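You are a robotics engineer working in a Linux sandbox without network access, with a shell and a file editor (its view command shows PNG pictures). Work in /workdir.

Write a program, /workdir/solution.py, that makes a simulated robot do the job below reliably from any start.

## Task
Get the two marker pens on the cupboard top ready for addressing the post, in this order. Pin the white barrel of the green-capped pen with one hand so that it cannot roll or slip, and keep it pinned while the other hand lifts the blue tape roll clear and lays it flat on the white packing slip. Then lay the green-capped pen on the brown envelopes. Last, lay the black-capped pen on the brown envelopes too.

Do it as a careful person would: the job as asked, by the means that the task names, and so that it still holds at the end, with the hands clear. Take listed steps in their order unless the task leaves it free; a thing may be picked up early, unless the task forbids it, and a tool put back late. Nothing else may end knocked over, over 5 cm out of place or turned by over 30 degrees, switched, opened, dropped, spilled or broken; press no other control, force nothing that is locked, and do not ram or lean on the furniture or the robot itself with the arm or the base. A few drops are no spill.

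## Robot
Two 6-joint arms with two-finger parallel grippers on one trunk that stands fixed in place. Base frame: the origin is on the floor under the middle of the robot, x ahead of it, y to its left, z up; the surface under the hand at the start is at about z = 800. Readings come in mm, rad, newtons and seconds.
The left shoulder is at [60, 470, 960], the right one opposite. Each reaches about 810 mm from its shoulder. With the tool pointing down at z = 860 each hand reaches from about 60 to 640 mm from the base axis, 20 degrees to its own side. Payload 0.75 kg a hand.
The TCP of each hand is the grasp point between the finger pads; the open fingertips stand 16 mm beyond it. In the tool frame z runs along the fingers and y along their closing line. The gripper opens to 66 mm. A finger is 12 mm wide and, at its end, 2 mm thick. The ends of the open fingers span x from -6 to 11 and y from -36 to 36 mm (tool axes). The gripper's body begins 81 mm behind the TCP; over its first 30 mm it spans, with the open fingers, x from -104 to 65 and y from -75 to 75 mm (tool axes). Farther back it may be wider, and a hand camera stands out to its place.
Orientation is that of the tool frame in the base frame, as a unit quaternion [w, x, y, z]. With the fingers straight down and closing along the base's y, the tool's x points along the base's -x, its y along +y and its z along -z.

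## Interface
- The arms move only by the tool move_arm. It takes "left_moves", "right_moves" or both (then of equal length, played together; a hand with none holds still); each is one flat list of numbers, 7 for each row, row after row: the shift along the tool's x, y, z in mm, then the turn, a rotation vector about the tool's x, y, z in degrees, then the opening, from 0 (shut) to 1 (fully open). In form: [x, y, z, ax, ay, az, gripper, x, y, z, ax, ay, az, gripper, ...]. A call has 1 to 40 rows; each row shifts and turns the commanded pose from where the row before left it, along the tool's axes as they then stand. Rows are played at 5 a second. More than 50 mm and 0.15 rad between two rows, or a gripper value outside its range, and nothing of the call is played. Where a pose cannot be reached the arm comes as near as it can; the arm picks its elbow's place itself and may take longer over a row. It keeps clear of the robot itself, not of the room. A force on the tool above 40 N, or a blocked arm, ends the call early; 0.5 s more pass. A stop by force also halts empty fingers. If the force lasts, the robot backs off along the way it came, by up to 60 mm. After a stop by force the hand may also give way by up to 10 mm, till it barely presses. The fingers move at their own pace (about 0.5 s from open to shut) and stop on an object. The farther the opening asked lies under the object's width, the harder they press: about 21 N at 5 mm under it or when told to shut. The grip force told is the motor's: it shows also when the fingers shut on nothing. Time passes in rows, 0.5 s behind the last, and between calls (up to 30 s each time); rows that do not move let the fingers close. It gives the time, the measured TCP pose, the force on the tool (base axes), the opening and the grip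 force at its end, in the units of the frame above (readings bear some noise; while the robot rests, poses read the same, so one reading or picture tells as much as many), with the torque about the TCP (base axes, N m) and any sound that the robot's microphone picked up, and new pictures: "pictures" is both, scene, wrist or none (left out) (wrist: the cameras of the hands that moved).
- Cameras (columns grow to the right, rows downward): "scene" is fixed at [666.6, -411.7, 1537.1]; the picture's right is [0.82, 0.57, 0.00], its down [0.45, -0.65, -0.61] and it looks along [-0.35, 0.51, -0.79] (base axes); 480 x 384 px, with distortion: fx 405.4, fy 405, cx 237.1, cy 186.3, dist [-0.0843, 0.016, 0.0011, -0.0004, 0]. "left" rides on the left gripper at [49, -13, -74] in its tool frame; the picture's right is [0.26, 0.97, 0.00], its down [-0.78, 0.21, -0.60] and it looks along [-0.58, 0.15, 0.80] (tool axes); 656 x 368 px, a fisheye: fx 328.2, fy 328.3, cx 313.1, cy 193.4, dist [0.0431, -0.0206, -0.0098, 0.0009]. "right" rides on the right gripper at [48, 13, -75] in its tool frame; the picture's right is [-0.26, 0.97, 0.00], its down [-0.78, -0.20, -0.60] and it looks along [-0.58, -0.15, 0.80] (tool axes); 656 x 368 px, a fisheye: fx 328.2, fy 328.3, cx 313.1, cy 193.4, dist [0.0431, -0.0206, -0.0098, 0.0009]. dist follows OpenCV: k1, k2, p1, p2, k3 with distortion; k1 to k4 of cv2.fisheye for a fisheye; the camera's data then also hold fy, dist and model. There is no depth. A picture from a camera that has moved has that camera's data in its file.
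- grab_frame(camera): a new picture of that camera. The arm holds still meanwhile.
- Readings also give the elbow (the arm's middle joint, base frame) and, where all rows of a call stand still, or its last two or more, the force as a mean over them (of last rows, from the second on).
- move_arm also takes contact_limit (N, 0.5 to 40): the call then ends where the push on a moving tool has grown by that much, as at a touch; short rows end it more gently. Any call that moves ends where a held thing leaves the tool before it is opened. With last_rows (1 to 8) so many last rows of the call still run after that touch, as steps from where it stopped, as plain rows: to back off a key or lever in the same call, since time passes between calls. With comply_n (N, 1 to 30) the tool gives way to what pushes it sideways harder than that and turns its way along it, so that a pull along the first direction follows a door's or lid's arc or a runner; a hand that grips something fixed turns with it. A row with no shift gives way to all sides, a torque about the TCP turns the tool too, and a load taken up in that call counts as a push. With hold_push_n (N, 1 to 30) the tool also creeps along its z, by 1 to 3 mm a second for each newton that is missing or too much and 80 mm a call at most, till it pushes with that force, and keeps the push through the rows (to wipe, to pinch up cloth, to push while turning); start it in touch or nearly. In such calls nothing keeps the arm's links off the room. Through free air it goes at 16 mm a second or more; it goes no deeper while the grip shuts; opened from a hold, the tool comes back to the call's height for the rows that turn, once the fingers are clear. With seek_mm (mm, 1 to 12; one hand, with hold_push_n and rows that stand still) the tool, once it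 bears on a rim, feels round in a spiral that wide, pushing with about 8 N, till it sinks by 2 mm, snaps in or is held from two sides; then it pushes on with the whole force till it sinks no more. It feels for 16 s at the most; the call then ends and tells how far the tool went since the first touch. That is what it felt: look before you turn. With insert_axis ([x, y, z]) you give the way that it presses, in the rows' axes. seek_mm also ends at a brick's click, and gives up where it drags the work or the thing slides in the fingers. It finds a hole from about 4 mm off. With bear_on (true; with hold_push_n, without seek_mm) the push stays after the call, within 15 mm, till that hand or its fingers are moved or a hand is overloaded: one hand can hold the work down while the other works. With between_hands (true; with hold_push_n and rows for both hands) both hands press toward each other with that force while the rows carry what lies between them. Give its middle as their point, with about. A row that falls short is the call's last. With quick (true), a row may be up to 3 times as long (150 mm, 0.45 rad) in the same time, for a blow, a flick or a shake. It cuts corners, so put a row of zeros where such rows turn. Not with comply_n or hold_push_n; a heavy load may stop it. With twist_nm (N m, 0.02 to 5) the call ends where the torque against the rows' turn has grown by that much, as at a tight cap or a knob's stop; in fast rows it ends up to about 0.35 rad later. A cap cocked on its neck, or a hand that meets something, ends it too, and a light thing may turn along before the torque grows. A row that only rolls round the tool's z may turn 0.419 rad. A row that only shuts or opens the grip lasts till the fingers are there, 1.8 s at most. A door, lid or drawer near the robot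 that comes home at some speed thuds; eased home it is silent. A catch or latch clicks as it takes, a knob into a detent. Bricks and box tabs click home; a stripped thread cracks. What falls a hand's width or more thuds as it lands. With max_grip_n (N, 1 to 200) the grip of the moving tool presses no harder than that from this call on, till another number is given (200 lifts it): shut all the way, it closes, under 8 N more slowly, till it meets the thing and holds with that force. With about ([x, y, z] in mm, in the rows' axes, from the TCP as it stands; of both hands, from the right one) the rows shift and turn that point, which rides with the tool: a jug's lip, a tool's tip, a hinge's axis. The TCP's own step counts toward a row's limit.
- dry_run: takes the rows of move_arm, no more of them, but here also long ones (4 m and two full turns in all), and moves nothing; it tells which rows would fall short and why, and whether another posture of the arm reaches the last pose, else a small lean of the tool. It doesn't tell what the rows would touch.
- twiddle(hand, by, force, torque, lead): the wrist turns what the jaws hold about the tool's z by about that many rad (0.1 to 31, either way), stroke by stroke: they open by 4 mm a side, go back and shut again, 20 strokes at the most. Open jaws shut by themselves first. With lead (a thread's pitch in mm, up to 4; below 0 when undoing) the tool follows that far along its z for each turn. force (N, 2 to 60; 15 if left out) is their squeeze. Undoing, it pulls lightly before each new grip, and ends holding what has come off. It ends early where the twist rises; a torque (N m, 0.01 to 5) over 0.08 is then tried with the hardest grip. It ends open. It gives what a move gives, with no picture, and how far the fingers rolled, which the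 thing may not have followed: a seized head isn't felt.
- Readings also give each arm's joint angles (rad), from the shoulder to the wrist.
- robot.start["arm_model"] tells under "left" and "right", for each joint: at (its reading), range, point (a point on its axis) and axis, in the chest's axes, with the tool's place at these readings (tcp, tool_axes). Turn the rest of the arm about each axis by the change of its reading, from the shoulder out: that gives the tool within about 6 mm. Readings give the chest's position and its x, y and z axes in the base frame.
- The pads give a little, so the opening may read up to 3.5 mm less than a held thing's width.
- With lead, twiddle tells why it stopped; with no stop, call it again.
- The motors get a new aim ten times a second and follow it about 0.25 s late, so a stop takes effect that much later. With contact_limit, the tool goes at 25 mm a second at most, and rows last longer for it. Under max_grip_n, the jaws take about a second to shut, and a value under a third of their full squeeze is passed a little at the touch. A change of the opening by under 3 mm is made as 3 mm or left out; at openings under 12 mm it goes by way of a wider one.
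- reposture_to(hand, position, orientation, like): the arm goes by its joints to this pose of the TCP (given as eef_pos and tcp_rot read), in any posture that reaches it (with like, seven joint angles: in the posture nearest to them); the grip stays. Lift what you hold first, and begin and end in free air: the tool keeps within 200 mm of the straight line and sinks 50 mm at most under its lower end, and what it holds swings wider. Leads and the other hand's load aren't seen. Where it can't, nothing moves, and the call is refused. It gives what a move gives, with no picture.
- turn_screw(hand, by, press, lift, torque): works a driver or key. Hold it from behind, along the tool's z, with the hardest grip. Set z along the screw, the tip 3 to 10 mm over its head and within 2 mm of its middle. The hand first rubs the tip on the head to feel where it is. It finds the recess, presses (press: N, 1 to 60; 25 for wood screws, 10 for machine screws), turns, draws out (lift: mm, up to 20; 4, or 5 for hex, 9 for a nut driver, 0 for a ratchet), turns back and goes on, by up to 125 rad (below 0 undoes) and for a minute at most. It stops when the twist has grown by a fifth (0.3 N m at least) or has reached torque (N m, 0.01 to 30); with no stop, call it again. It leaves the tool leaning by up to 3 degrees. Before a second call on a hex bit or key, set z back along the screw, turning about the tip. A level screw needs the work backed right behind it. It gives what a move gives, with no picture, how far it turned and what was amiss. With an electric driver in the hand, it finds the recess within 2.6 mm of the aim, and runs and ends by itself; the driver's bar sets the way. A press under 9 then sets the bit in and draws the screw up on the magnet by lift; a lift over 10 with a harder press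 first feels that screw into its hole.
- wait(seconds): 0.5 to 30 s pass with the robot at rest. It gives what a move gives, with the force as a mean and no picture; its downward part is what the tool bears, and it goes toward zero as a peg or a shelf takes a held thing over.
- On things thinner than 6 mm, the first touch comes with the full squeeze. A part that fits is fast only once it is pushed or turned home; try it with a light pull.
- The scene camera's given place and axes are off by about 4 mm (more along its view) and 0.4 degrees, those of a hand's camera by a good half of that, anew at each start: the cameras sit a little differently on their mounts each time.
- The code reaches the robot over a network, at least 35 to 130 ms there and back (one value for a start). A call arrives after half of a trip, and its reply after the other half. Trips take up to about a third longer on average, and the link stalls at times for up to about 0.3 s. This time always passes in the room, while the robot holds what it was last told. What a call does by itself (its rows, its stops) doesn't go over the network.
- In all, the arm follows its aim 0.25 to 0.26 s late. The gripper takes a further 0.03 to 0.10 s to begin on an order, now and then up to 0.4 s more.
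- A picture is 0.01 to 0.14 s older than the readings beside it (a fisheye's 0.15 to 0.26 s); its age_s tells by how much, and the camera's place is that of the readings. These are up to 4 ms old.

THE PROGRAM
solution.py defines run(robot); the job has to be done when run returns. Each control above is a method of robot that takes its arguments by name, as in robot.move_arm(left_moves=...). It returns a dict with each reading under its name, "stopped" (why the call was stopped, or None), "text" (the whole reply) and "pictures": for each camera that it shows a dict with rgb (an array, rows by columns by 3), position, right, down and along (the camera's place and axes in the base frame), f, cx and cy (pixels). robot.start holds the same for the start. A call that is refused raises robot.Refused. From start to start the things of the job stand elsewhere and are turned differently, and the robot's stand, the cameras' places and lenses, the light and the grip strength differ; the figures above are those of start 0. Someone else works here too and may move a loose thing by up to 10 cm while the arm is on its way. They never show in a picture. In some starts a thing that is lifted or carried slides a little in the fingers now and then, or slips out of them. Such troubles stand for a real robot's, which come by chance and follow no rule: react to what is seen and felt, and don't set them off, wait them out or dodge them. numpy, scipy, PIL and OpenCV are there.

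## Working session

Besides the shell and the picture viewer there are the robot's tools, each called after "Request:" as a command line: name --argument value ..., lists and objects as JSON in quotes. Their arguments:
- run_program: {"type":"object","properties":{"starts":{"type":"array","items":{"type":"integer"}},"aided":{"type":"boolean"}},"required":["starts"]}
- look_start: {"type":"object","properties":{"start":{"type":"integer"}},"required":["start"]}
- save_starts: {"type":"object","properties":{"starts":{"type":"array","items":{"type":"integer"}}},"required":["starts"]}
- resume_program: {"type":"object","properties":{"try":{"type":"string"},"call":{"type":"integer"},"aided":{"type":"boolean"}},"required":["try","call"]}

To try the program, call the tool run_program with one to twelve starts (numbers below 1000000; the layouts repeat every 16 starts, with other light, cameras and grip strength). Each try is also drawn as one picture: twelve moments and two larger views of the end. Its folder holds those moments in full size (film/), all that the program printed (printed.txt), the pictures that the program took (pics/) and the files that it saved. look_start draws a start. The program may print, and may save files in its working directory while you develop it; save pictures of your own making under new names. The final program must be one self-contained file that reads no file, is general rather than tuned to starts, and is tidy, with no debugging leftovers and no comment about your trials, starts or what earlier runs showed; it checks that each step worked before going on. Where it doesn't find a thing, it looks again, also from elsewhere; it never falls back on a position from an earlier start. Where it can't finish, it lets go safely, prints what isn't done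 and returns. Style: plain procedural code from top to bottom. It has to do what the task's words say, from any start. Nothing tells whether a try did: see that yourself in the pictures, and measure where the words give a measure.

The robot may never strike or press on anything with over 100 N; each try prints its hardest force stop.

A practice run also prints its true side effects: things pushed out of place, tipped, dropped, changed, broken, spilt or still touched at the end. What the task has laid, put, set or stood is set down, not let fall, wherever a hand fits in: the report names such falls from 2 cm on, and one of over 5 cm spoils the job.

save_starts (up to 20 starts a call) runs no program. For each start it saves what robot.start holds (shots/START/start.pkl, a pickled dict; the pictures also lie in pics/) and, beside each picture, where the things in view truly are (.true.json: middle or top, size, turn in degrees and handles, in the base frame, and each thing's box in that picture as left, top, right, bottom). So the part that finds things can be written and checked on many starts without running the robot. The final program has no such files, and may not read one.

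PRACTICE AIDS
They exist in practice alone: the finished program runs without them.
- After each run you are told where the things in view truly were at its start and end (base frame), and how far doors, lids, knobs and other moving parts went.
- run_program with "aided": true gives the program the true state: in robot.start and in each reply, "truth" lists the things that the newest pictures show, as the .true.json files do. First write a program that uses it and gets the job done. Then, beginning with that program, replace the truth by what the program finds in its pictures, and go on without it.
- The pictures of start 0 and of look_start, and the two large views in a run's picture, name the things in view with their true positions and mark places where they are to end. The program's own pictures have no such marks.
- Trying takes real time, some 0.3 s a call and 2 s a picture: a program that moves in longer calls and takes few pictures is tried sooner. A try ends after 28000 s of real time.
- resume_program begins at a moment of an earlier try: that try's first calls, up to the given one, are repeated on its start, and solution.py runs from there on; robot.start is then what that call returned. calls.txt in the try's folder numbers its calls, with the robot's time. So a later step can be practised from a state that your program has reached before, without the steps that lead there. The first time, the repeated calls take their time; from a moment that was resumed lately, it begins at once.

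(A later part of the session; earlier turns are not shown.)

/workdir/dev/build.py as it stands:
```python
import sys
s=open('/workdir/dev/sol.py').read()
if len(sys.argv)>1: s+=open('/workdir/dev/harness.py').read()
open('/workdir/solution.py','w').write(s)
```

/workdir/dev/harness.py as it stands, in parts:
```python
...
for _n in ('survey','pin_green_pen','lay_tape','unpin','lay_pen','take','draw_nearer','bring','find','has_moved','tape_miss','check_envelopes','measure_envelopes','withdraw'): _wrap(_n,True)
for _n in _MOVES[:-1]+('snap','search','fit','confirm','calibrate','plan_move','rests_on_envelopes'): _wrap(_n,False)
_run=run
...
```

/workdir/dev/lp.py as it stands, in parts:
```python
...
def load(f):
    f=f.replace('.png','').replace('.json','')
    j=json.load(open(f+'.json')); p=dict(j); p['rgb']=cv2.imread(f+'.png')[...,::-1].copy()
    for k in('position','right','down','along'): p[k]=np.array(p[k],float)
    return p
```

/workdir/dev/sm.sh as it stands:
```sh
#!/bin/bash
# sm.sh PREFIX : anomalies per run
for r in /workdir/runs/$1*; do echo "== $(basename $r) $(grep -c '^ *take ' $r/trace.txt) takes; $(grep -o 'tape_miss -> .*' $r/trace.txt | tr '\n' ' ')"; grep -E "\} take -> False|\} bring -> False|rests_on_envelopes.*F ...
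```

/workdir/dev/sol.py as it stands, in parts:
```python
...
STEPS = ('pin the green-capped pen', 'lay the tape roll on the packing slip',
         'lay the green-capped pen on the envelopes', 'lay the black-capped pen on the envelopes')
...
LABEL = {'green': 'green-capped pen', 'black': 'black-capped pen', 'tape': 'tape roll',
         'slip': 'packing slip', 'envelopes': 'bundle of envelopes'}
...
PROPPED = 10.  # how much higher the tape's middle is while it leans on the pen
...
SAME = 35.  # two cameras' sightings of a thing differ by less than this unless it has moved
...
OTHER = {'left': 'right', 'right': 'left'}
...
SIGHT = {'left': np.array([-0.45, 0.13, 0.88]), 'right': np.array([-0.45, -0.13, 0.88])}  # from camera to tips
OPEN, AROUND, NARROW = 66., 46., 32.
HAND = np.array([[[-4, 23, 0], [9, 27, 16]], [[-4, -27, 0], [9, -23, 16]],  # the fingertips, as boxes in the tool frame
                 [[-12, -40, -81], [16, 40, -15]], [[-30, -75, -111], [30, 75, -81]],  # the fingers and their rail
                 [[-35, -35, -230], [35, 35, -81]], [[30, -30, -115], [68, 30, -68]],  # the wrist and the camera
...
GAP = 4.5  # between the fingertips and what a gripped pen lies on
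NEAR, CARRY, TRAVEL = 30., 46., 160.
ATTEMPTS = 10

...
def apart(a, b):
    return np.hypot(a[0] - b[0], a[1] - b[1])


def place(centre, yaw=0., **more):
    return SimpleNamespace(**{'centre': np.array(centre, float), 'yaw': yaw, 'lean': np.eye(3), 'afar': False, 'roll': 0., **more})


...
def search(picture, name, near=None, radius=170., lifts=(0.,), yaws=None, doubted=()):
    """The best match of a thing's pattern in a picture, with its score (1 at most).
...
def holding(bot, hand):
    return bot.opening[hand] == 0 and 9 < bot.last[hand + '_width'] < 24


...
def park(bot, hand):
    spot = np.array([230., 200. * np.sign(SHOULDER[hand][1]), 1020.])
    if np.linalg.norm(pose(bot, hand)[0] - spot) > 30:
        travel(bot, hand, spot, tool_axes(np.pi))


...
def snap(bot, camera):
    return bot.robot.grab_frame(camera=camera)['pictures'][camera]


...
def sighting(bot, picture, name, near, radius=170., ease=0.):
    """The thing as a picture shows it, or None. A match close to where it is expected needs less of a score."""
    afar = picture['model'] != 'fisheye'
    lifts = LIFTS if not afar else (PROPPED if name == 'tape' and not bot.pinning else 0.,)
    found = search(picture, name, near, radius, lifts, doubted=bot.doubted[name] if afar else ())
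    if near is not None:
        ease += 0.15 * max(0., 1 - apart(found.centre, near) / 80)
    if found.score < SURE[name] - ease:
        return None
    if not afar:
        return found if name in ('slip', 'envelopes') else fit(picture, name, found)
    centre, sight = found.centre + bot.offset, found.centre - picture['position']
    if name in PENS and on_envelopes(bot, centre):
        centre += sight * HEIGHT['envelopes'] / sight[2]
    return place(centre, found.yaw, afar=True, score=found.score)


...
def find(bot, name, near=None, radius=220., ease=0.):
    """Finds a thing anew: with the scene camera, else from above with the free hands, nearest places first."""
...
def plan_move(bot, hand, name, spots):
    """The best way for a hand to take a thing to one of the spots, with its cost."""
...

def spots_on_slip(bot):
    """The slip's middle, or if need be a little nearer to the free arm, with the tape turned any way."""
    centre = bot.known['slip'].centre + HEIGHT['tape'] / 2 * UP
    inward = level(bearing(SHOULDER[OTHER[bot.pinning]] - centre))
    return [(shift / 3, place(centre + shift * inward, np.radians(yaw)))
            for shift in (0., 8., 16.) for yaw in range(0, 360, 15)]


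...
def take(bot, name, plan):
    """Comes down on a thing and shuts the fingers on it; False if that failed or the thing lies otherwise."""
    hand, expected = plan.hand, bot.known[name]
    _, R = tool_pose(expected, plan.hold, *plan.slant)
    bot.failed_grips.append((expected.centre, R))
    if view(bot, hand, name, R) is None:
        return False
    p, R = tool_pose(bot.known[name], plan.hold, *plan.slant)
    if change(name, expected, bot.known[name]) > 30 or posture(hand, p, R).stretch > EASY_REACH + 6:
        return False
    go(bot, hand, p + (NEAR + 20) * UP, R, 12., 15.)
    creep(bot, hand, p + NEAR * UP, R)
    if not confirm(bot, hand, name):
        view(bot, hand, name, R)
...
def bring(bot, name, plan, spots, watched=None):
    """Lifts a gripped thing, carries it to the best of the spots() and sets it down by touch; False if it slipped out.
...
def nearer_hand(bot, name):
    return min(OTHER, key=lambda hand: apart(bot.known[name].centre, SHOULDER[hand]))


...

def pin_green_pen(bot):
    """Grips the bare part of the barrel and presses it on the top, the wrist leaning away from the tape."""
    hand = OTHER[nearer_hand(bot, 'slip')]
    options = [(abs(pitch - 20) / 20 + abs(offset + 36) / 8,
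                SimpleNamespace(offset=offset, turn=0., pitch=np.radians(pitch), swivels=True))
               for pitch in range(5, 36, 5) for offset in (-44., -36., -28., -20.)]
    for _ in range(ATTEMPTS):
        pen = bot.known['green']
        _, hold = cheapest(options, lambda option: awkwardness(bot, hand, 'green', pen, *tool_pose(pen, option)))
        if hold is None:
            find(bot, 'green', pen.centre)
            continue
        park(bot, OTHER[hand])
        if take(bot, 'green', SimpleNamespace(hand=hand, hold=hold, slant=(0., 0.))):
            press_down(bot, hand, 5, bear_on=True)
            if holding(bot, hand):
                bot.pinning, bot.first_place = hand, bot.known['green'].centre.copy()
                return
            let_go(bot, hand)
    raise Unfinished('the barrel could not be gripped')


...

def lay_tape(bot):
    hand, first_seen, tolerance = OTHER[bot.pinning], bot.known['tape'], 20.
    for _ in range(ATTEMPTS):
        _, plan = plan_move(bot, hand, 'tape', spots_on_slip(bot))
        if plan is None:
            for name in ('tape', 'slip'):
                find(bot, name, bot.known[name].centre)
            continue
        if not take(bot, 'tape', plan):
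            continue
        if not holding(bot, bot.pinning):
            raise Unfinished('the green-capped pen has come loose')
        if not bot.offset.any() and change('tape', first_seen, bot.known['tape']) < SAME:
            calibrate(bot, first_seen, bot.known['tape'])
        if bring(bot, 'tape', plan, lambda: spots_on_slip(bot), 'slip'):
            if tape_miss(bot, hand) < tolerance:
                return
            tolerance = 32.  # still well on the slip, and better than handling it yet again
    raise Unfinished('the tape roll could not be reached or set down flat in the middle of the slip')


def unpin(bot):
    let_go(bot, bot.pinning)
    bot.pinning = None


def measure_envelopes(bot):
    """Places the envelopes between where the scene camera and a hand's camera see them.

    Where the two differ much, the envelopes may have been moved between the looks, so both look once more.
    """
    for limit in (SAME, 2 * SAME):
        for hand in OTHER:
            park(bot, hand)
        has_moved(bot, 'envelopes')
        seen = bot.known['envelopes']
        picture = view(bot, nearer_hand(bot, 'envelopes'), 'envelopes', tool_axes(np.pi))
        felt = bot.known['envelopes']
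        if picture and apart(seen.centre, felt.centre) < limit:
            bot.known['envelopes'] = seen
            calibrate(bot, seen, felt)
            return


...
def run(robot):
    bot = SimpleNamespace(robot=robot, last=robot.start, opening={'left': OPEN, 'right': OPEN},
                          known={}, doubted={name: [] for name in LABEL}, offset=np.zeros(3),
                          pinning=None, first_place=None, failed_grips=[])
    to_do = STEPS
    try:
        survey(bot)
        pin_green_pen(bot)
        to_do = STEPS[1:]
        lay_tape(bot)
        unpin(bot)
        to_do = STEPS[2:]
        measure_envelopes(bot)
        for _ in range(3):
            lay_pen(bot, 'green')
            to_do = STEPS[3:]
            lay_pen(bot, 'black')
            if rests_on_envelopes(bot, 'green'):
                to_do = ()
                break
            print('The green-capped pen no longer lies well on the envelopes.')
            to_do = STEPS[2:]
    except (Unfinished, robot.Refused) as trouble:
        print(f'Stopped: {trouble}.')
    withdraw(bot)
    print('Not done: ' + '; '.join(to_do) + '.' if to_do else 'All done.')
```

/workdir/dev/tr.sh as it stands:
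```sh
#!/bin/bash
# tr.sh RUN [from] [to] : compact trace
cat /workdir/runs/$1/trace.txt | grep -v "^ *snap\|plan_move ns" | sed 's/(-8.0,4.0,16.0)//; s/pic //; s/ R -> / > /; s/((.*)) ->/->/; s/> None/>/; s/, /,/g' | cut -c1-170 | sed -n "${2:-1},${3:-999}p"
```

```bash
cd /workdir; dev/sm.sh 023; cd dev; python gs.py 023 | head -12
```

```text
== 023_start3008 5 takes; tape_miss -> 2.9  
 confirm right green -> False | find green [388,48,809] {| } take -> False |
== 023_start3009 5 takes; tape_miss -> 12.5  

== 023_start3010 5 takes; tape_miss -> 3.0  

== 023_start3012 7 takes; tape_miss -> 4.0  
 } take -> False | } take -> False |
== 023_start3013 4 takes; tape_miss -> 3.1  

== 023_start3014 5 takes; tape_miss -> 10.3  
 } take -> False |
== 023_start3016 6 takes; tape_miss -> 2.2  
 STOP #56 stopped in row 2 (left hand): the held thing left | find tape [399,151,800] {| } bring -> False | find black [605,-7,809] {| } take -> False |
== 023_start3017 5 takes; tape_miss -> 0.6  
 confirm right black -> False | } take -> False |
== 023_start3020 5 takes; tape_miss -> 5.6  

== 023_start3021 5 takes; tape_miss -> 8.4  
 confirm left black -> False | } take -> False |
== 023_start3022 4 takes; tape_miss -> 4.8  

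== 023_start3023 5 takes; tape_miss -> 10.4  

41 pen grips 41 clean; 7 replans
023:3008 br o0   p-39 s-30 r6    floor 824.6 z 824.7 w 15.7 st 578 F23 ok
023:3009 bl o0   p36  s20  r6    floor 813.0 z 813.8 w 15.4 st 568 F26 ok
023:3016 tl o47  p0   s90  r0    floor None z 822.4 w 17.7 st 452 F25 ok SLIProw 2 lost
023:3022 br o-15 p36  s20  r6    floor 816.1 z 815.8 w 15.9 st 590 F29 ok
0 540 12 [20. 31.]
540 560 6 [25. 29.]
560 575 15 [27. 33.]
575 583 3 [33. 35.]
583 590 4 [32. 37.]
590 610 1 [37. 37.]
```

```bash
cd /workdir; dev/tr.sh 023_start3016 | grep -n -A12 "take black" | head -30 | cut -c1-150; echo; dev/tr.sh 023_start3012 | grep -B4 "take -> False" | cut -c1-150;  dev/tr.sh 023_start3008 | grep -B9 -A1 "take -> False" | cut -c1-150; dev/tr.sh 023_start3014 | grep -B4 "take -> False" | cut -c1-150
```

```text
154: take black [left off0 turn0 pitch-46 slant[0,0] <[395,-30,809] y160>] {
155-  travel left [509,38,885] > @[509.5,39.1,883.7] [148,-46,0] F[9,-9,-7] w65.9 t282 #206
156-  search black [605,-7,809] 170.0  doubted=() -> <[541,-45,801] y144 s0.48> 
157-  find black [605,-7,809] {
158-   travel left [230,200,1020] > @[227.5,201.2,1019.2] [180,0,0] F[9,-12,4] w65.9 t290 #210
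159-   search black [605,-7,809] 220.0 (0.0) doubted=([602,-8,809]) -> <[511,-27,809] y152 s0.98> 
160-  } find -> 
161- } take -> False 
162- plan_move right black -> (6.2,[right off0 turn180 pitch29 slant[10,6] <[439,-112,823] y184>])  (1s)
163- plan_move left black -> (2.7,[left off0 turn180 pitch29 slant[0,0] <[395,-30,809] y160>])  (0s)
164- plan_move right black -> (3.1,[right off0 turn180 pitch29 slant[10,6] <[395,-30,809] y160>])  (1s)
165: take black [right off0 turn180 pitch29 slant[10,6] <[439,-112,823] y184>] {
166-  travel right [493,-45,919] > @[493.8,-45.5,910.9] [342,29,5] F[20,26,1] w65.7 t302 #215
167-  search black [513,-25,809] 170.0  doubted=() -> <[507,-25,813] y152 s0.94> 
168-  fit black <[507,-25,813] y152 s0.94> -> <[507,-24,810] y155 a0.66> 
169-  creep right [499,-23,849] > True @[497.6,-24.0,847.7] [344,29,6] F[-6,-8,3] w65.7 t310 #221
170-   search black [507,-24,809] 22.0 [-10,0,10] (2.7) -> <[507,-22,809] y155 s0.70> 
171-   fit black <[507,-22,809] y155 s0.70> -> <[507,-23,808] y155 a0.75> 
172-  confirm right black -> True 
173-  creep right [499,-22,837] > True @[499.1,-21.6,837.4] [345,29,6] F[-5,-6,4] w50.7 t312 #224
174-  press_down right 2 -> 818.9 @[499.7,-21.5,818.9] [345,30,6] F[3,6,9] w50.7 t322 #226
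175-  creep right [499,-22,837] > True @[499.7,-21.7,833.1] [345,29,6] F[9,11,-7] w50.7 t327 #231
176-  creep right [499,-22,821] > True @[499.5,-21.8,820.1] [345,29,6] F[-5,-7,4] w50.7 t332 #237
177-  grip right 0 -> @[500.2,-20.7,820.1] [345,29,6] F[-3,-4,4] w15.6 t334 #238

 take green [right off-36 turn0 pitch20 slant[0,0] ] {
  travel right [392,34,921] > @[391.7,34.2,922.2] [80,20,1] F[16,23,1] w66.0 t14 #11
  search green [378,32,809] 170.0  doubted=() -> <[398,38,813] y92 s0.81> 
  fit green <[398,38,813] y92 s0.81> -> <[399,41,810] y91 a0.91> 
 } take -> False 
--
 take green [right off0 turn180 pitch-20 slant[0,0] <[485,-148,823] y24>] {
  travel right [384,-39,892] > @[382.9,-37.6,892.2] [272,-20,0] F[14,16,-3] w65.5 t150 #116
  search green [395,37,809] 170.0  doubted=() -> <[469,69,813] y80 s0.76> 
  fit green <[469,69,813] y80 s0.76> -> <[469,65,810] y79 a0.87> 
 } take -> False 
   search green [388,48,809] 22.0 [-10,0,10] (1.7) -> <[396,68,819] y97 s0.01> 
   fit green <[396,68,819] y97 s0.01> -> <[395,80,813] y95 a-0.78> 
  confirm right green -> False 
  travel right [400,54,921] > @[400.4,54.8,921.6] [97,20,0] F[-21,-27,-6] w65.4 t154 #123
  search green [388,48,809] 170.0  doubted=() -> <[472,4,813] y80 s0.53> 
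  find green [388,48,809] {
   travel right [230,-200,1020] > @[228.2,-201.4,1027.2] [180,0,-1] F[2,4,4] w65.4 t161 #127
   search green [388,48,809] 220.0 (0.0) doubted=() -> <[470,0,809] y76 s0.94> 
  } find -> 
 } take -> False 
 plan_move right green -> (2.6,[right off0 turn180 pitch-30 slant[0,0] <[426,-145,823] y352>])  (0s)
 take green [right off0 turn180 pitch-10 slant[0,0] <[488,-208,823] y356>] {
  travel right [381,-68,904] > @[381.0,-67.5,904.0] [272,-10,0] F[13,17,0] w65.7 t148 #108
  search green [392,-7,809] 170.0  doubted=() -> <[358,9,813] y96 s0.92> 
  fit green <[358,9,813] y96 s0.92> -> <[357,14,803] y96 a0.83> 
 } take -> False 
```

```bash
cd /workdir/dev; cat lp.py; python - <<'EOF'
import glob,re,os,numpy as np,sol as S
from lp import load
for r in sorted(glob.glob('../runs/023_*')):
    L=open(r+'/trace.txt').read()
    first=re.search(r'search pic green.*?-> <\[(\d+), (-?\d+), \d+\] y(\d+)',L)
    k=L.index('measure_envelopes')
    n=len(re.findall(r'snap scene',L[:k]))
    f=sorted(glob.glob(r+'/pics/*_scene.png'))[n+1]
    t=S.search(load(f),'green',np.array([int(first[1]),int(first[2]),809.]),90.)
    print(os.path.basename(r),first.groups(),'after unpin',t.centre[:2],round(np.degrees(t.yaw)),round(t.score,2),os.path.basename(f))
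EOF
```

```text
import json,cv2,numpy as np
def load(f):
    f=f.replace('.png','').replace('.json','')
    j=json.load(open(f+'.json')); p=dict(j); p['rgb']=cv2.imread(f+'.png')[...,::-1].copy()
    for k in('position','right','down','along'): p[k]=np.array(p[k],float)
    return p
023_start3008 ('392', '36', '92') after unpin [384.  42.] 92 0.93 123_scene.png
023_start3009 ('446', '92', '88') after unpin [448.  98.] 88 0.81 131_scene.png
023_start3010 ('400', '40', '92') after unpin [398.  44.] 92 0.92 125_scene.png
023_start3012 ('378', '32', '80') after unpin [400. 118.] 256 0.69 129_scene.png
023_start3013 ('404', '-20', '92') after unpin [402. -16.] 92 0.95 124_scene.png
023_start3014 ('396', '-20', '88') after unpin [396. -16.] 88 0.95 120_scene.png
023_start3016 ('402', '34', '88') after unpin [402.  36.] 88 0.86 159_scene.png
023_start3017 ('454', '-112', '88') after unpin [ 452. -108.] 92 0.79 124_scene.png
023_start3020 ('398', '36', '88') after unpin [402.  40.] 88 0.84 128_scene.png
023_start3021 ('396', '42', '92') after unpin [398.  46.] 92 0.89 130_scene.png
023_start3022 ('400', '34', '88') after unpin [402.  38.] 88 0.76 129_scene.png
023_start3023 ('454', '90', '92') after unpin [458.  96.] 88 0.72 127_scene.png
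```

```bash
cd /workdir/dev; python - <<'EOF'
s=open('sol.py').read()
def rep(a,b,n=1):
    global s
    assert s.count(a)==n,(a,s.count(a))
    s=s.replace(a,b)
rep('''    return SimpleNamespace(**{'centre': np.array(centre, float), 'yaw': yaw, 'lean': np.eye(3), 'afar': False, 'roll': 0., **more})
''','''    """Where a thing lies or is to lie. 'afar' marks the scene camera's sightings; 'roll' is the tool's in laying it."""
    usual = {'lean': np.eye(3), 'afar': False, 'roll': 0.}
    return SimpleNamespace(centre=np.array(centre, float), yaw=yaw, **{**usual, **more})
''')
rep('''OPEN, AROUND, NARROW = 66., 46., 32.
HAND = np.array([[[-4, 23, 0], [9, 27, 16]], [[-4, -27, 0], [9, -23, 16]],  # the fingertips, as boxes in the tool frame
''','''OPEN, AROUND, NARROW = 66., 46., 32.  # openings of the fingers
HAND = np.array([[[-4, 23, 0], [9, 27, 16]], [[-4, -27, 0], [9, -23, 16]],  # boxes in the tool frame: the fingertips
''')
rep('''NEAR, CARRY, TRAVEL = 30., 46., 160.
''','''NEAR, CARRY, TRAVEL = 30., 46., 160.  # how high a hand is for the last look, with a load, and on a long way
''')
rep("(PROPPED if name == 'tape' and not bot.pinning else 0.,)","(PROPPED if name == 'tape' and bot.first_place is None else 0.,)")
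rep('''def spots_on_slip(bot):
    """The slip's middle, or if need be a little nearer to the free arm, with the tape turned any way."""''','''def spots_on_slip(bot, hand):
    """The slip's middle, or if need be a little nearer to the arm, with the tape turned any way."""''')
rep("SHOULDER[OTHER[bot.pinning]] - centre","SHOULDER[hand] - centre")
rep("spots_on_slip(bot))","spots_on_slip(bot, hand))")
rep("lambda: spots_on_slip(bot),","lambda: spots_on_slip(bot, hand),")
rep('''def pin_green_pen(bot):
    """Grips the bare part of the barrel and presses it on the top, the wrist leaning away from the tape."""
    hand = OTHER[nearer_hand(bot, 'slip')]
''','''def pin_green_pen(bot, hand):
    """Grips the bare part of the barrel and presses it on the top, the wrist leaning away from the tape."""
''')
rep('''def lay_tape(bot):
    hand, first_seen, tolerance = OTHER[bot.pinning], bot.known['tape'], 20.
''','''def lay_tape(bot, hand):
    """Takes the tape by its wall and lays it on the slip, till it is seen to lie flat in the middle."""
    first_seen, tolerance = bot.known['tape'], 20.
''')
rep("        if not holding(bot, bot.pinning):\n","        if bot.pinning and not holding(bot, bot.pinning):\n")
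rep('''def measure_envelopes(bot):''','''def scene_place(bot, name):
    """Where the scene camera sees a thing once both hands are out of the way."""
    for hand in OTHER:
        park(bot, hand)
    return search(snap(bot, 'scene'), name, bot.known[name].centre).centre


def measure_envelopes(bot):''')
rep("    bot.failed_grips.append((expected.centre, R))\n","    bot.failed_grips.append((expected.centre, R))  # till it succeeds\n")
rep('''        pin_green_pen(bot)
        to_do = STEPS[1:]
        lay_tape(bot)
        unpin(bot)
        to_do = STEPS[2:]
''','''        tape_hand = nearer_hand(bot, 'slip')
        pin_green_pen(bot, OTHER[tape_hand])
        to_do = STEPS[1:]
        lay_tape(bot, tape_hand)
        to_do = STEPS[2:]
        unpin(bot)
        tape_place = scene_place(bot, 'tape')
''')
rep('''            to_do = STEPS[2:]
    except''','''            to_do = STEPS[2:]
        if apart(tape_place, scene_place(bot, 'tape')) > SAME:
            print('The tape roll no longer lies in the middle of the slip.')
            to_do = (STEPS[1], *to_do)
            find(bot, 'tape', tape_place)
            lay_tape(bot, tape_hand)
            to_do = to_do[1:]
    except''')
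rep('''    bot = SimpleNamespace(robot=robot, last=robot.start, opening={'left': OPEN, 'right': OPEN},
                          known={}, doubted={name: [] for name in LABEL}, offset=np.zeros(3),
                          pinning=None, first_place=None, failed_grips=[])
''','''    bot = SimpleNamespace(
        robot=robot, last=robot.start, opening={'left': OPEN, 'right': OPEN},
        known={},  # where each thing is taken to lie
        doubted={name: [] for name in LABEL},  # where the scene camera saw things that were not there
        offset=np.zeros(3),  # from the scene camera's sightings to the hands'
        pinning=None,  # the hand that pins the green-capped pen
        first_place=None,  # where that pen was pinned
        failed_grips=[])
''')
open('sol.py','w').write(s)
EOF
awk 'length>120{print FILENAME": "FNR": "length}' sol.py; python -m pyflakes sol.py 2>&1 | head; for n in $(grep -oP '^[A-Z_, ]+(?= =)' sol.py | tr -d ','); do c=$(grep -cw $n sol.py); [ $c -lt 2 ] && echo unused $n; done; for n in $(grep -oP '^def \K\w+' sol.py); do c=$(grep -cw $n sol.py); [ $c -lt 2 ] && echo unused $n; done; timeout 280 python fake.py | grep -i "stop\|not done\|no longer\|Error" ; sed -i "s/'calibrate',/'calibrate','scene_place',/" harness.py
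cat > tail3.py <<'EOF'

_sp=scene_place; _n=[0]
def scene_place(bot,name):
    _n[0]+=1
    if _n[0]==2:
        for h in OTHER: park(bot,h)
        old=bot.known['tape']; c=old.centre+[-70,40,0]
        sp=[(0.,place(c,np.radians(y))) for y in range(0,360,15)]
        for _ in range(3):
            _,pl=plan_move(bot,'left','tape',sp)
            if take(bot,'tape',pl) and bring(bot,'tape',pl,lambda:sp): break
        bot.known['tape']=old
    return _sp(bot,name)
EOF
python build.py debug; cat tail3.py >> ../solution.py
```

```text
python3.13: No module named pyflakes
unused run
```

Request:
resume_program --try "023_start3022" --call 1

```text
start 3022: the program ran to its end; ended at 513 s after 398 calls; force stops 0; side effects: none; picture: runs/024_start3022/film.png
truly, at the start (base frame, mm): marker pen middle [400.0, 39.0, 809.0], turned 90.0 degrees; masking tape middle [401.0, 98.0, 822.0], turned -89.0 degrees; packing slip middle [552.0, 288.0, 800.0], turned -149.0 degrees; bundle of envelopes middle [489.0, -127.0, 807.0], turned 176.0 degrees; marker pen middle [570.0, -10.0, 809.0], turned -23.0 degrees; sponge middle [440.0, -300.0, 816.0]; right packing cupboard door middle [307.0, -153.0, 640.0], turned to 0.0 degrees (shut 0.0, open 108.0); spray bottle trigger middle [680.0, -303.0, 1025.0], turned to -0.0 degrees (shut 0.0, open 20.0); spray bottle middle [680.0, -340.0, 935.0], turned -90.0 degrees
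truly, at the end (base frame, mm): marker pen middle [474.0, -144.0, 823.0], turned -1.0 degrees; masking tape middle [555.0, 282.0, 813.0], turned -37.0 degrees; packing slip middle [560.0, 286.0, 800.0], turned -150.0 degrees; bundle of envelopes middle [490.0, -128.0, 807.0], turned 176.0 degrees; marker pen middle [495.0, -99.0, 823.0], turned -5.0 degrees; sponge middle [440.0, -300.0, 816.0]; right packing cupboard door middle [307.0, -153.0, 640.0], turned to 0.0 degrees (shut 0.0, open 108.0); left packing cupboard door middle [307.0, 393.0, 640.0], turned to 0.0 degrees (shut 0.0, open 108.0)
truly, parts that move: right packing cupboard door turns from 0 (shut) to 108 (open) degrees: 0 at the start, 0 to 0 on the way, 0 at the end; spray bottle trigger turns from 0 (shut) to 20 (open) degrees: -0 at the start, -0 to -0 on the way, -0 at the end; left packing cupboard door turns from 0 (shut) to 108 (open) degrees: 0 at the start, 0 to 0 on the way, 0 at the end
The tape roll slipped out of the fingers.
The tape roll no longer lies in the middle of the slip.
The tape roll slipped out of the fingers.
All done.
```

```bash
cd /workdir; cp dev/sol.py dev/sol_v9.py; dev/sm.sh 024; dev/tr.sh 024_start3022 | grep -n "scene_place\|STOP\|take tape\|grip left 0\|tape_miss ->" | cut -c1-150
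```

```text
== 024_start3022 8 takes; tape_miss -> 4.2  tape_miss -> 6.2  
 STOP #254 stopped in row 1 (left hand): the held thing left| } bring -> False | STOP #336 stopped in row 1 (left hand): the held thing left| find tape [446,371,800] {| } bring -> False |
38: take tape [left off47 turn-90 pitch0 slant[90,0] <[554,292,812] y135>] {
48:  grip left 0 -> @[399.5,153.2,823.8] [0,-2,-8] F[3,-3,7] w17.7 t75 #56
75: } tape_miss -> 4.2 
83:scene_place tape -> [555,296,812] 
172:take tape [left off47 turn90 pitch0 slant[180,0] <[483,338,815] y180>] {
182: grip left 0 -> @[504.5,296.7,822.9] [270,-3,0] F[2,1,6] w15.6 t335 #249
185:  STOP #254 stopped in row 1 (left hand): the held thing left the tool; the commanded pose is now the measured one
193:take tape [left off47 turn90 pitch0 slant[165,0] <[483,338,815] y165>] {
203: grip left 0 -> @[506.2,304.4,824.1] [255,-2,0] F[-3,2,7] w17.7 t371 #282
215:scene_place tape -> [481,340,812] 
221: take tape [left off47 turn-90 pitch0 slant[135,0] <[553,281,812] y135>] {
231:  grip left 0 -> @[445.5,371.2,825.4] [45,1,2] F[4,-2,8] w17.7 t430 #331
234:   STOP #336 stopped in row 1 (left hand): the held thing left the tool; the commanded pose is now the measured one
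242: take tape [left off47 turn-90 pitch0 slant[135,0] <[553,281,812] y135>] {
252:  grip left 0 -> @[447.2,375.3,823.9] [45,1,2] F[8,0,10] w17.1 t467 #362
278: } tape_miss -> 6.2 
```

```bash
cd /workdir/dev; python build.py; cmp sol.py ../solution.py && echo plain
```

```text
plain
```

Request:
run_program --starts '[4000,4001,4002,4003,4004,4005,4006,4007,4008,4009,4010,4011]'

```text
start 4000: the program ran to its end; ended at 305 s after 228 calls; force stops 0; side effects: none; picture: runs/025_start4000/film.png
truly, at the start (base frame, mm): marker pen middle [400.0, 39.0, 809.0], turned 90.0 degrees; masking tape middle [401.0, 98.0, 822.0], turned -89.0 degrees; packing slip middle [554.0, 229.0, 800.0], turned 1.0 degrees; bundle of envelopes middle [429.0, -128.0, 807.0], turned -7.0 degrees; marker pen middle [619.0, -43.0, 809.0], turned 101.0 degrees; sponge middle [440.0, -300.0, 816.0]; spray bottle trigger middle [680.0, -303.0, 1025.0], turned to -0.0 degrees (shut 0.0, open 20.0); right packing cupboard door middle [307.0, -153.0, 640.0], turned to 0.0 degrees (shut 0.0, open 108.0); spray bottle middle [680.0, -340.0, 935.0], turned -90.0 degrees; packing tape roll middle [720.0, 356.0, 872.0], turned -90.0 degrees
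truly, at the end (base frame, mm): marker pen middle [428.0, -145.0, 823.0], turned 169.0 degrees; masking tape middle [557.0, 232.0, 813.0], turned -68.0 degrees; packing slip middle [554.0, 229.0, 800.0], turned 1.0 degrees; bundle of envelopes middle [428.0, -133.0, 807.0], turned -8.0 degrees; marker pen middle [429.0, -97.0, 822.0], turned -4.0 degrees; sponge middle [440.0, -300.0, 816.0]; right packing cupboard door middle [307.0, -153.0, 640.0], turned to 0.0 degrees (shut 0.0, open 108.0); left packing cupboard door middle [307.0, 393.0, 640.0], turned to 0.0 degrees (shut 0.0, open 108.0)
truly, parts that move: spray bottle trigger turns from 0 (shut) to 20 (open) degrees: -0 at the start, -0 to -0 on the way, -0 at the end; right packing cupboard door turns from 0 (shut) to 108 (open) degrees: 0 at the start, 0 to 0 on the way, 0 at the end; left packing cupboard door turns from 0 (shut) to 108 (open) degrees: 0 at the start, 0 to 0 on the way, 0 at the end
All done.

start 4001: the program ran to its end; ended at 406 s after 284 calls; force stops 0; side effects: none; picture: runs/025_start4001/film.png
truly, at the start (base frame, mm): marker pen middle [450.0, 89.0, 809.0], turned 90.0 degrees; masking tape middle [451.0, 148.0, 822.0], turned -89.0 degrees; packing slip middle [557.0, 381.0, 800.0], turned 127.0 degrees; bundle of envelopes middle [510.0, -100.0, 807.0], turned 0.0 degrees; marker pen middle [602.0, 55.0, 809.0], turned -91.0 degrees; sponge middle [490.0, -250.0, 816.0]; right packing cupboard door middle [357.0, -103.0, 640.0], turned to 0.0 degrees (shut 0.0, open 108.0)
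truly, at the end (base frame, mm): marker pen middle [494.0, -109.0, 823.0], turned -2.0 degrees; masking tape middle [554.0, 390.0, 813.0], turned -29.0 degrees; packing slip middle [557.0, 381.0, 800.0], turned 127.0 degrees; bundle of envelopes middle [511.0, -100.0, 807.0], turned 0.0 degrees; marker pen middle [484.0, -67.0, 823.0], turned -178.0 degrees; sponge middle [490.0, -250.0, 816.0]; right packing cupboard door middle [357.0, -103.0, 640.0], turned to 0.0 degrees (shut 0.0, open 108.0)
truly, parts that move: right packing cupboard door turns from 0 (shut) to 108 (open) degrees: 0 at the start, 0 to 0 on the way, 0 at the end; spray bottle trigger turns from 0 (shut) to 20 (open) degrees: -0 at the start, -0 to -0 on the way, -0 at the end; left packing cupboard door turns from 0 (shut) to 108 (open) degrees: 0 at the start, 0 to 0 on the way, 0 at the end
All done.

start 4002: the program ran to its end; ended at 401 s after 292 calls; force stops 0; side effects: none; picture: runs/025_start4002/film.png
truly, at the start (base frame, mm): marker pen middle [400.0, 39.0, 809.0], turned 90.0 degrees; masking tape middle [401.0, 98.0, 822.0], turned -89.0 degrees; packing slip middle [476.0, 228.0, 800.0], turned -49.0 degrees; bundle of envelopes middle [445.0, -166.0, 807.0], turned 2.0 degrees; marker pen middle [604.0, 99.0, 809.0], turned -98.0 degrees; sponge middle [440.0, -300.0, 816.0]; spray bottle trigger middle [680.0, -303.0, 1025.0], turned to -0.0 degrees (shut 0.0, open 20.0); right packing cupboard door middle [307.0, -153.0, 640.0], turned to 0.0 degrees (shut 0.0, open 108.0); packing tape roll middle [720.0, 356.0, 872.0], turned -90.0 degrees; packing tape roll middle [720.0, 356.0, 824.0], turned -90.0 degrees; left packing cupboard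 door middle [307.0, 393.0, 640.0], turned to 0.0 degrees (shut 0.0, open 108.0); spray bottle middle [680.0, -340.0, 935.0], turned -90.0 degrees
truly, at the end (base frame, mm): marker pen middle [441.0, -180.0, 823.0], turned 8.0 degrees; masking tape middle [473.0, 227.0, 813.0], turned -57.0 degrees; packing slip middle [476.0, 228.0, 800.0], turned -49.0 degrees; bundle of envelopes middle [445.0, -166.0, 807.0], turned 2.0 degrees; marker pen middle [439.0, -138.0, 823.0], turned 3.0 degrees; sponge middle [440.0, -300.0, 816.0]; right packing cupboard door middle [307.0, -153.0, 640.0], turned to 0.0 degrees (shut 0.0, open 108.0); left packing cupboard door middle [307.0, 393.0, 640.0], turned to 0.0 degrees (shut 0.0, open 108.0)
truly, parts that move: spray bottle trigger turns from 0 (shut) to 20 (open) degrees: -0 at the start, -0 to -0 on the way, -0 at the end; right packing cupboard door turns from 0 (shut) to 108 (open) degrees: 0 at the start, 0 to 0 on the way, 0 at the end; left packing cupboard door turns from 0 (shut) to 108 (open) degrees: 0 at the start, 0 to 0 on the way, 0 at the end
All done.

start 4003: the program ran to its end; ended at 410 s after 298 calls; force stops 0; side effects: none; picture: runs/025_start4003/film.png
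truly, at the start (base frame, mm): marker pen middle [400.0, 39.0, 809.0], turned 90.0 degrees; masking tape middle [400.0, 98.0, 823.0], turned -90.0 degrees; packing slip middle [432.0, 218.0, 800.0], turned -31.0 degrees; bundle of envelopes middle [456.0, -165.0, 807.0], turned 3.0 degrees; marker pen middle [573.0, 52.0, 809.0], turned -7.0 degrees; sponge middle [440.0, -300.0, 816.0]; right packing cupboard door middle [307.0, -153.0, 640.0], turned to 0.0 degrees (shut 0.0, open 108.0); spray bottle trigger middle [680.0, -303.0, 1025.0], turned to -0.0 degrees (shut 0.0, open 20.0); spray bottle middle [680.0, -340.0, 935.0], turned -90.0 degrees
truly, at the end (base frame, mm): marker pen middle [445.0, -193.0, 823.0], turned 8.0 degrees; masking tape middle [434.0, 222.0, 813.0], turned -87.0 degrees; packing slip middle [432.0, 218.0, 800.0], turned -30.0 degrees; bundle of envelopes middle [456.0, -166.0, 807.0], turned 3.0 degrees; marker pen middle [461.0, -149.0, 823.0], turned 4.0 degrees; sponge middle [440.0, -300.0, 816.0]; right packing cupboard door middle [307.0, -153.0, 640.0], turned to 0.0 degrees (shut 0.0, open 108.0); left packing cupboard door middle [307.0, 393.0, 640.0], turned to 0.0 degrees (shut 0.0, open 108.0)
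truly, parts that move: right packing cupboard door turns from 0 (shut) to 108 (open) degrees: 0 at the start, 0 to 0 on the way, 0 at the end; spray bottle trigger turns from 0 (shut) to 20 (open) degrees: -0 at the start, -0 to -0 on the way, -0 at the end; left packing cupboard door turns from 0 (shut) to 108 (open) degrees: 0 at the start, 0 to 0 on the way, 0 at the end
All done.

start 4004: the program ran to its end; ended at 406 s after 307 calls; force stops 0; side effects: none; picture: runs/025_start4004/film.png
truly, at the start (base frame, mm): marker pen middle [400.0, 39.0, 809.0], turned 90.0 degrees; masking tape middle [401.0, 98.0, 822.0], turned -89.0 degrees; packing slip middle [462.0, 258.0, 800.0], turned 117.0 degrees; bundle of envelopes middle [472.0, -137.0, 807.0], turned 24.0 degrees; marker pen middle [591.0, 105.0, 809.0], turned -149.0 degrees; sponge middle [440.0, -300.0, 816.0]; spray bottle trigger middle [680.0, -303.0, 1025.0], turned to -0.0 degrees (shut 0.0, open 20.0); right packing cupboard door middle [307.0, -153.0, 640.0], turned to 0.0 degrees (shut 0.0, open 108.0); packing tape roll middle [720.0, 356.0, 872.0], turned -90.0 degrees; packing tape roll middle [720.0, 356.0, 824.0], turned -90.0 degrees; spray bottle middle [680.0, -340.0, 935.0], turned -90.0 degrees; left packing cupboard door middle [307.0, 393.0, 640.0], turned to 0.0 degrees (shut 0.0, open 108.0)
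truly, at the end (base frame, mm): marker pen middle [477.0, -161.0, 823.0], turned 22.0 degrees; masking tape middle [458.0, 258.0, 813.0], turned -88.0 degrees; packing slip middle [463.0, 257.0, 800.0], turned 117.0 degrees; bundle of envelopes middle [472.0, -137.0, 807.0], turned 24.0 degrees; marker pen middle [465.0, -114.0, 823.0], turned -154.0 degrees; sponge middle [440.0, -300.0, 816.0]; right packing cupboard door middle [307.0, -153.0, 640.0], turned to 0.0 degrees (shut 0.0, open 108.0); left packing cupboard door middle [307.0, 393.0, 640.0], turned to 0.0 degrees (shut 0.0, open 108.0)
truly, parts that move: spray bottle trigger turns from 0 (shut) to 20 (open) degrees: -0 at the start, -0 to -0 on the way, -0 at the end; right packing cupboard door turns from 0 (shut) to 108 (open) degrees: 0 at the start, 0 to 0 on the way, 0 at the end; left packing cupboard door turns from 0 (shut) to 108 (open) degrees: 0 at the start, 0 to 0 on the way, 0 at the end
All done.

start 4005: the program ran to its end; ended at 313 s after 234 calls; force stops 0; side effects: none; picture: runs/025_start4005/film.png
truly, at the start (base frame, mm): marker pen middle [400.0, -11.0, 809.0], turned 90.0 degrees; masking tape middle [401.0, 48.0, 822.0], turned -89.0 degrees; packing slip middle [528.0, 159.0, 800.0], turned -152.0 degrees; bundle of envelopes middle [434.0, -186.0, 807.0], turned 172.0 degrees; marker pen middle [584.0, -59.0, 809.0], turned -162.0 degrees; sponge middle [440.0, -350.0, 816.0]; spray bottle trigger middle [680.0, -353.0, 1025.0], turned to -0.0 degrees (shut 0.0, open 20.0); spray bottle middle [680.0, -390.0, 935.0], turned -90.0 degrees; right packing cupboard door middle [307.0, -203.0, 640.0], turned to 0.0 degrees (shut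 0.0, open 108.0); left packing cupboard door middle [307.0, 343.0, 640.0], turned to 0.0 degrees (shut 0.0, open 108.0); packing tape roll middle [720.0, 306.0, 872.0], turned -90.0 degrees
truly, at the end (base frame, mm): marker pen middle [431.0, -202.0, 823.0], turned 172.0 degrees; masking tape middle [532.0, 159.0, 813.0], turned -71.0 degrees; packing slip middle [528.0, 159.0, 800.0], turned -152.0 degrees; bundle of envelopes middle [434.0, -187.0, 807.0], turned 172.0 degrees; marker pen middle [435.0, -150.0, 823.0], turned 172.0 degrees; sponge middle [440.0, -350.0, 816.0]; right packing cupboard door middle [307.0, -203.0, 640.0], turned to 0.0 degrees (shut 0.0, open 108.0); left packing cupboard door middle [307.0, 343.0, 640.0], turned to 0.0 degrees (shut 0.0, open 108.0)
truly, parts that move: spray bottle trigger turns from 0 (shut) to 20 (open) degrees: -0 at the start, -0 to -0 on the way, -0 at the end; right packing cupboard door turns from 0 (shut) to 108 (open) degrees: 0 at the start, 0 to 0 on the way, 0 at the end; left packing cupboard door turns from 0 (shut) to 108 (open) degrees: 0 at the start, 0 to 0 on the way, 0 at the end
All done.

start 4006: the program ran to its end; ended at 348 s after 234 calls; force stops 0; side effects: none; picture: runs/025_start4006/film.png
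truly, at the start (base frame, mm): marker pen middle [400.0, -11.0, 809.0], turned 90.0 degrees; masking tape middle [401.0, 48.0, 822.0], turned -89.0 degrees; packing slip middle [566.0, 275.0, 800.0], turned 83.0 degrees; bundle of envelopes middle [485.0, -188.0, 807.0], turned 177.0 degrees; marker pen middle [544.0, -44.0, 809.0], turned -116.0 degrees; sponge middle [440.0, -350.0, 816.0]; right packing cupboard door middle [307.0, -203.0, 640.0], turned to 0.0 degrees (shut 0.0, open 108.0); spray bottle trigger middle [680.0, -353.0, 1025.0], turned to -0.0 degrees (shut 0.0, open 20.0); left packing cupboard door middle [307.0, 343.0, 640.0], turned to 0.0 degrees (shut 0.0, open 108.0)
truly, at the end (base frame, mm): marker pen middle [479.0, -215.0, 823.0], turned -7.0 degrees; masking tape middle [567.0, 275.0, 813.0], turned 5.0 degrees; packing slip middle [565.0, 275.0, 800.0], turned 83.0 degrees; bundle of envelopes middle [486.0, -188.0, 807.0], turned 177.0 degrees; marker pen middle [501.0, -172.0, 823.0], turned -178.0 degrees; sponge middle [440.0, -350.0, 816.0]; right packing cupboard door middle [307.0, -203.0, 640.0], turned to 0.0 degrees (shut 0.0, open 108.0); left packing cupboard door middle [307.0, 343.0, 640.0], turned to 0.0 degrees (shut 0.0, open 108.0)
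truly, parts that move: right packing cupboard door turns from 0 (shut) to 108 (open) degrees: 0 at the start, 0 to 0 on the way, 0 at the end; spray bottle trigger turns from 0 (shut) to 20 (open) degrees: -0 at the start, -0 to -0 on the way, -0 at the end; left packing cupboard door turns from 0 (shut) to 108 (open) degrees: 0 at the start, 0 to 0 on the way, 0 at the end
All done.

start 4007: the program ran to its end; ended at 403 s after 302 calls; force stops 0; side effects: none; picture: runs/025_start4007/film.png
truly, at the start (base frame, mm): marker pen middle [400.0, 39.0, 809.0], turned 90.0 degrees; masking tape middle [401.0, 98.0, 822.0], turned -89.0 degrees; packing slip middle [568.0, 284.0, 800.0], turned 74.0 degrees; bundle of envelopes middle [506.0, -128.0, 807.0], turned 174.0 degrees; marker pen middle [549.0, 60.0, 809.0], turned -112.0 degrees; packing tape roll middle [720.0, 356.0, 872.0], turned -90.0 degrees; packing tape roll middle [720.0, 356.0, 824.0], turned -90.0 degrees; sponge middle [440.0, -300.0, 816.0]; packing tape roll middle [720.0, 468.0, 872.0], turned -90.0 degrees; packing tape roll middle [720.0, 468.0, 824.0], turned -90.0 degrees; left packing cupboard door middle [307.0, 393.0, 640.0], turned to 0.0 degrees (shut 0.0, open 108.0); right packing cupboard door middle [307.0, -153.0, 640.0], turned to 0.0 degrees (shut 0.0, open 108.0); packing tape roll middle [720.0, 580.0, 872.0], turned -90.0 degrees
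truly, at the end (base frame, mm): marker pen middle [503.0, -155.0, 822.0], turned -3.0 degrees; masking tape middle [567.0, 285.0, 813.0], turned -52.0 degrees; packing slip middle [568.0, 284.0, 800.0], turned 74.0 degrees; bundle of envelopes middle [502.0, -130.0, 807.0], turned 174.0 degrees; marker pen middle [528.0, -116.0, 823.0], turned 172.0 degrees; sponge middle [440.0, -300.0, 816.0]; right packing cupboard door middle [307.0, -153.0, 640.0], turned to 0.0 degrees (shut 0.0, open 108.0); left packing cupboard door middle [307.0, 393.0, 640.0], turned to 0.0 degrees (shut 0.0, open 108.0)
truly, parts that move: left packing cupboard door turns from 0 (shut) to 108 (open) degrees: 0 at the start, 0 to 0 on the way, 0 at the end; right packing cupboard door turns from 0 (shut) to 108 (open) degrees: 0 at the start, 0 to 0 on the way, 0 at the end; spray bottle trigger turns from 0 (shut) to 20 (open) degrees: -0 at the start, -0 to -0 on the way, -0 at the end
The tape roll slipped out of the fingers.
The green-capped pen slipped out of the fingers.
All done.

start 4008: the program ran to its end; ended at 393 s after 293 calls; force stops 0; side effects: none; picture: runs/025_start4008/film.png
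truly, at the start (base frame, mm): marker pen middle [400.0, 39.0, 809.0], turned 90.0 degrees; masking tape middle [401.0, 98.0, 822.0], turned -89.0 degrees; packing slip middle [533.0, 216.0, 800.0], turned 46.0 degrees; bundle of envelopes middle [436.0, -144.0, 807.0], turned 180.0 degrees; marker pen middle [600.0, -5.0, 809.0], turned 149.0 degrees; sponge middle [440.0, -300.0, 816.0]; packing tape roll middle [720.0, 356.0, 872.0], turned -90.0 degrees; packing tape roll middle [720.0, 356.0, 824.0], turned -90.0 degrees; left packing cupboard door middle [307.0, 393.0, 640.0], turned to 0.0 degrees (shut 0.0, open 108.0); right packing cupboard door middle [307.0, -153.0, 640.0], turned to 0.0 degrees (shut 0.0, open 108.0)
truly, at the end (base frame, mm): marker pen middle [430.0, -160.0, 823.0], turned -3.0 degrees; masking tape middle [533.0, 224.0, 813.0], turned -59.0 degrees; packing slip middle [533.0, 216.0, 800.0], turned 46.0 degrees; bundle of envelopes middle [436.0, -144.0, 807.0], turned 180.0 degrees; marker pen middle [440.0, -113.0, 823.0], turned -179.0 degrees; sponge middle [440.0, -300.0, 816.0]; right packing cupboard door middle [307.0, -153.0, 640.0], turned to 0.0 degrees (shut 0.0, open 108.0); left packing cupboard door middle [307.0, 393.0, 640.0], turned to 0.0 degrees (shut 0.0, open 108.0)
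truly, parts that move: left packing cupboard door turns from 0 (shut) to 108 (open) degrees: 0 at the start, 0 to 0 on the way, 0 at the end; right packing cupboard door turns from 0 (shut) to 108 (open) degrees: 0 at the start, 0 to 0 on the way, 0 at the end; spray bottle trigger turns from 0 (shut) to 20 (open) degrees: -0 at the start, -0 to -0 on the way, -0 at the end
All done.

start 4009: the program ran to its end; ended at 465 s after 316 calls; force stops 0; side effects: none; picture: runs/025_start4009/film.png
truly, at the start (base frame, mm): marker pen middle [450.0, -111.0, 809.0], turned 90.0 degrees; masking tape middle [451.0, -52.0, 822.0], turned -89.0 degrees; packing slip middle [463.0, 152.0, 800.0], turned -20.0 degrees; bundle of envelopes middle [500.0, -291.0, 807.0], turned -169.0 degrees; marker pen middle [707.0, -172.0, 809.0], turned -21.0 degrees; sponge middle [490.0, -450.0, 816.0]; spray bottle trigger middle [730.0, -453.0, 1025.0], turned to -0.0 degrees (shut 0.0, open 20.0); spray bottle middle [730.0, -490.0, 935.0], turned -90.0 degrees; left packing cupboard door middle [357.0, 243.0, 640.0], turned to 0.0 degrees (shut 0.0, open 108.0); right packing cupboard door middle [357.0, -303.0, 640.0], turned to 0.0 degrees (shut 0.0, open 108.0)
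truly, at the end (base frame, mm): marker pen middle [498.0, -302.0, 822.0], turned 10.0 degrees; masking tape middle [449.0, 143.0, 813.0], turned -97.0 degrees; packing slip middle [463.0, 152.0, 800.0], turned -20.0 degrees; bundle of envelopes middle [498.0, -291.0, 807.0], turned -169.0 degrees; marker pen middle [488.0, -262.0, 823.0], turned 11.0 degrees; left packing cupboard door middle [357.0, 243.0, 640.0], turned to 0.0 degrees (shut 0.0, open 108.0); right packing cupboard door middle [357.0, -303.0, 640.0], turned to 0.0 degrees (shut 0.0, open 108.0); sponge middle [490.0, -450.0, 816.0]
truly, parts that move: spray bottle trigger turns from 0 (shut) to 20 (open) degrees: -0 at the start, -0 to -0 on the way, -0 at the end; left packing cupboard door turns from 0 (shut) to 108 (open) degrees: 0 at the start, 0 to 0 on the way, 0 at the end; right packing cupboard door turns from 0 (shut) to 108 (open) degrees: 0 at the start, 0 to 0 on the way, 0 at the end
The green-capped pen slipped out of the fingers.
All done.

start 4010: the program ran to its end; ended at 320 s after 225 calls; force stops 0; side effects: none; picture: runs/025_start4010/film.png
truly, at the start (base frame, mm): marker pen middle [450.0, -111.0, 809.0], turned 90.0 degrees; masking tape middle [451.0, -52.0, 822.0], turned -89.0 degrees; packing slip middle [553.0, 216.0, 800.0], turned 107.0 degrees; bundle of envelopes middle [499.0, -303.0, 807.0], turned -171.0 degrees; marker pen middle [679.0, -133.0, 809.0], turned 51.0 degrees; sponge middle [490.0, -450.0, 816.0]; right packing cupboard door middle [357.0, -303.0, 640.0], turned to 0.0 degrees (shut 0.0, open 108.0); spray bottle trigger middle [730.0, -453.0, 1025.0], turned to -0.0 degrees (shut 0.0, open 20.0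)
truly, at the end (base frame, mm): marker pen middle [496.0, -325.0, 823.0], turned 7.0 degrees; masking tape middle [561.0, 228.0, 813.0], turned -87.0 degrees; packing slip middle [553.0, 216.0, 800.0], turned 107.0 degrees; bundle of envelopes middle [496.0, -304.0, 807.0], turned -171.0 degrees; marker pen middle [489.0, -283.0, 823.0], turned 11.0 degrees; left packing cupboard door middle [357.0, 243.0, 640.0], turned to 0.0 degrees (shut 0.0, open 108.0); sponge middle [490.0, -450.0, 816.0]; right packing cupboard door middle [357.0, -303.0, 640.0], turned to 0.0 degrees (shut 0.0, open 108.0)
truly, parts that move: right packing cupboard door turns from 0 (shut) to 108 (open) degrees: 0 at the start, 0 to 0 on the way, 0 at the end; spray bottle trigger turns from 0 (shut) to 20 (open) degrees: -0 at the start, -0 to -0 on the way, -0 at the end; left packing cupboard door turns from 0 (shut) to 108 (open) degrees: 0 at the start, 0 to 0 on the way, 0 at the end
All done.

start 4011: the program ran to its end; ended at 400 s after 305 calls; force stops 0; side effects: none; picture: runs/025_start4011/film.png
truly, at the start (base frame, mm): marker pen middle [400.0, -11.0, 809.0], turned 90.0 degrees; masking tape middle [401.0, 48.0, 822.0], turned -89.0 degrees; packing slip middle [521.0, 252.0, 800.0], turned 67.0 degrees; bundle of envelopes middle [536.0, -141.0, 807.0], turned -108.0 degrees; marker pen middle [534.0, 60.0, 809.0], turned -63.0 degrees; sponge middle [440.0, -350.0, 816.0]; right packing cupboard door middle [307.0, -203.0, 640.0], turned to 0.0 degrees (shut 0.0, open 108.0); spray bottle trigger middle [680.0, -353.0, 1025.0], turned to -0.0 degrees (shut 0.0, open 20.0); packing tape roll middle [720.0, 306.0, 872.0], turned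 -90.0 degrees
truly, at the end (base frame, mm): marker pen middle [514.0, -141.0, 824.0], turned 73.0 degrees; masking tape middle [537.0, 253.0, 813.0], turned -80.0 degrees; packing slip middle [522.0, 250.0, 800.0], turned 68.0 degrees; bundle of envelopes middle [536.0, -141.0, 807.0], turned -108.0 degrees; marker pen middle [557.0, -151.0, 823.0], turned -108.0 degrees; sponge middle [440.0, -350.0, 816.0]; right packing cupboard door middle [307.0, -203.0, 640.0], turned to 0.0 degrees (shut 0.0, open 108.0); left packing cupboard door middle [307.0, 343.0, 640.0], turned to 0.0 degrees (shut 0.0, open 108.0)
truly, parts that move: right packing cupboard door turns from 0 (shut) to 108 (open) degrees: 0 at the start, 0 to 0 on the way, 0 at the end; spray bottle trigger turns from 0 (shut) to 20 (open) degrees: -0 at the start, -0 to -0 on the way, -0 at the end; left packing cupboard door turns from 0 (shut) to 108 (open) degrees: 0 at the start, 0 to 0 on the way, 0 at the end
All done.
```

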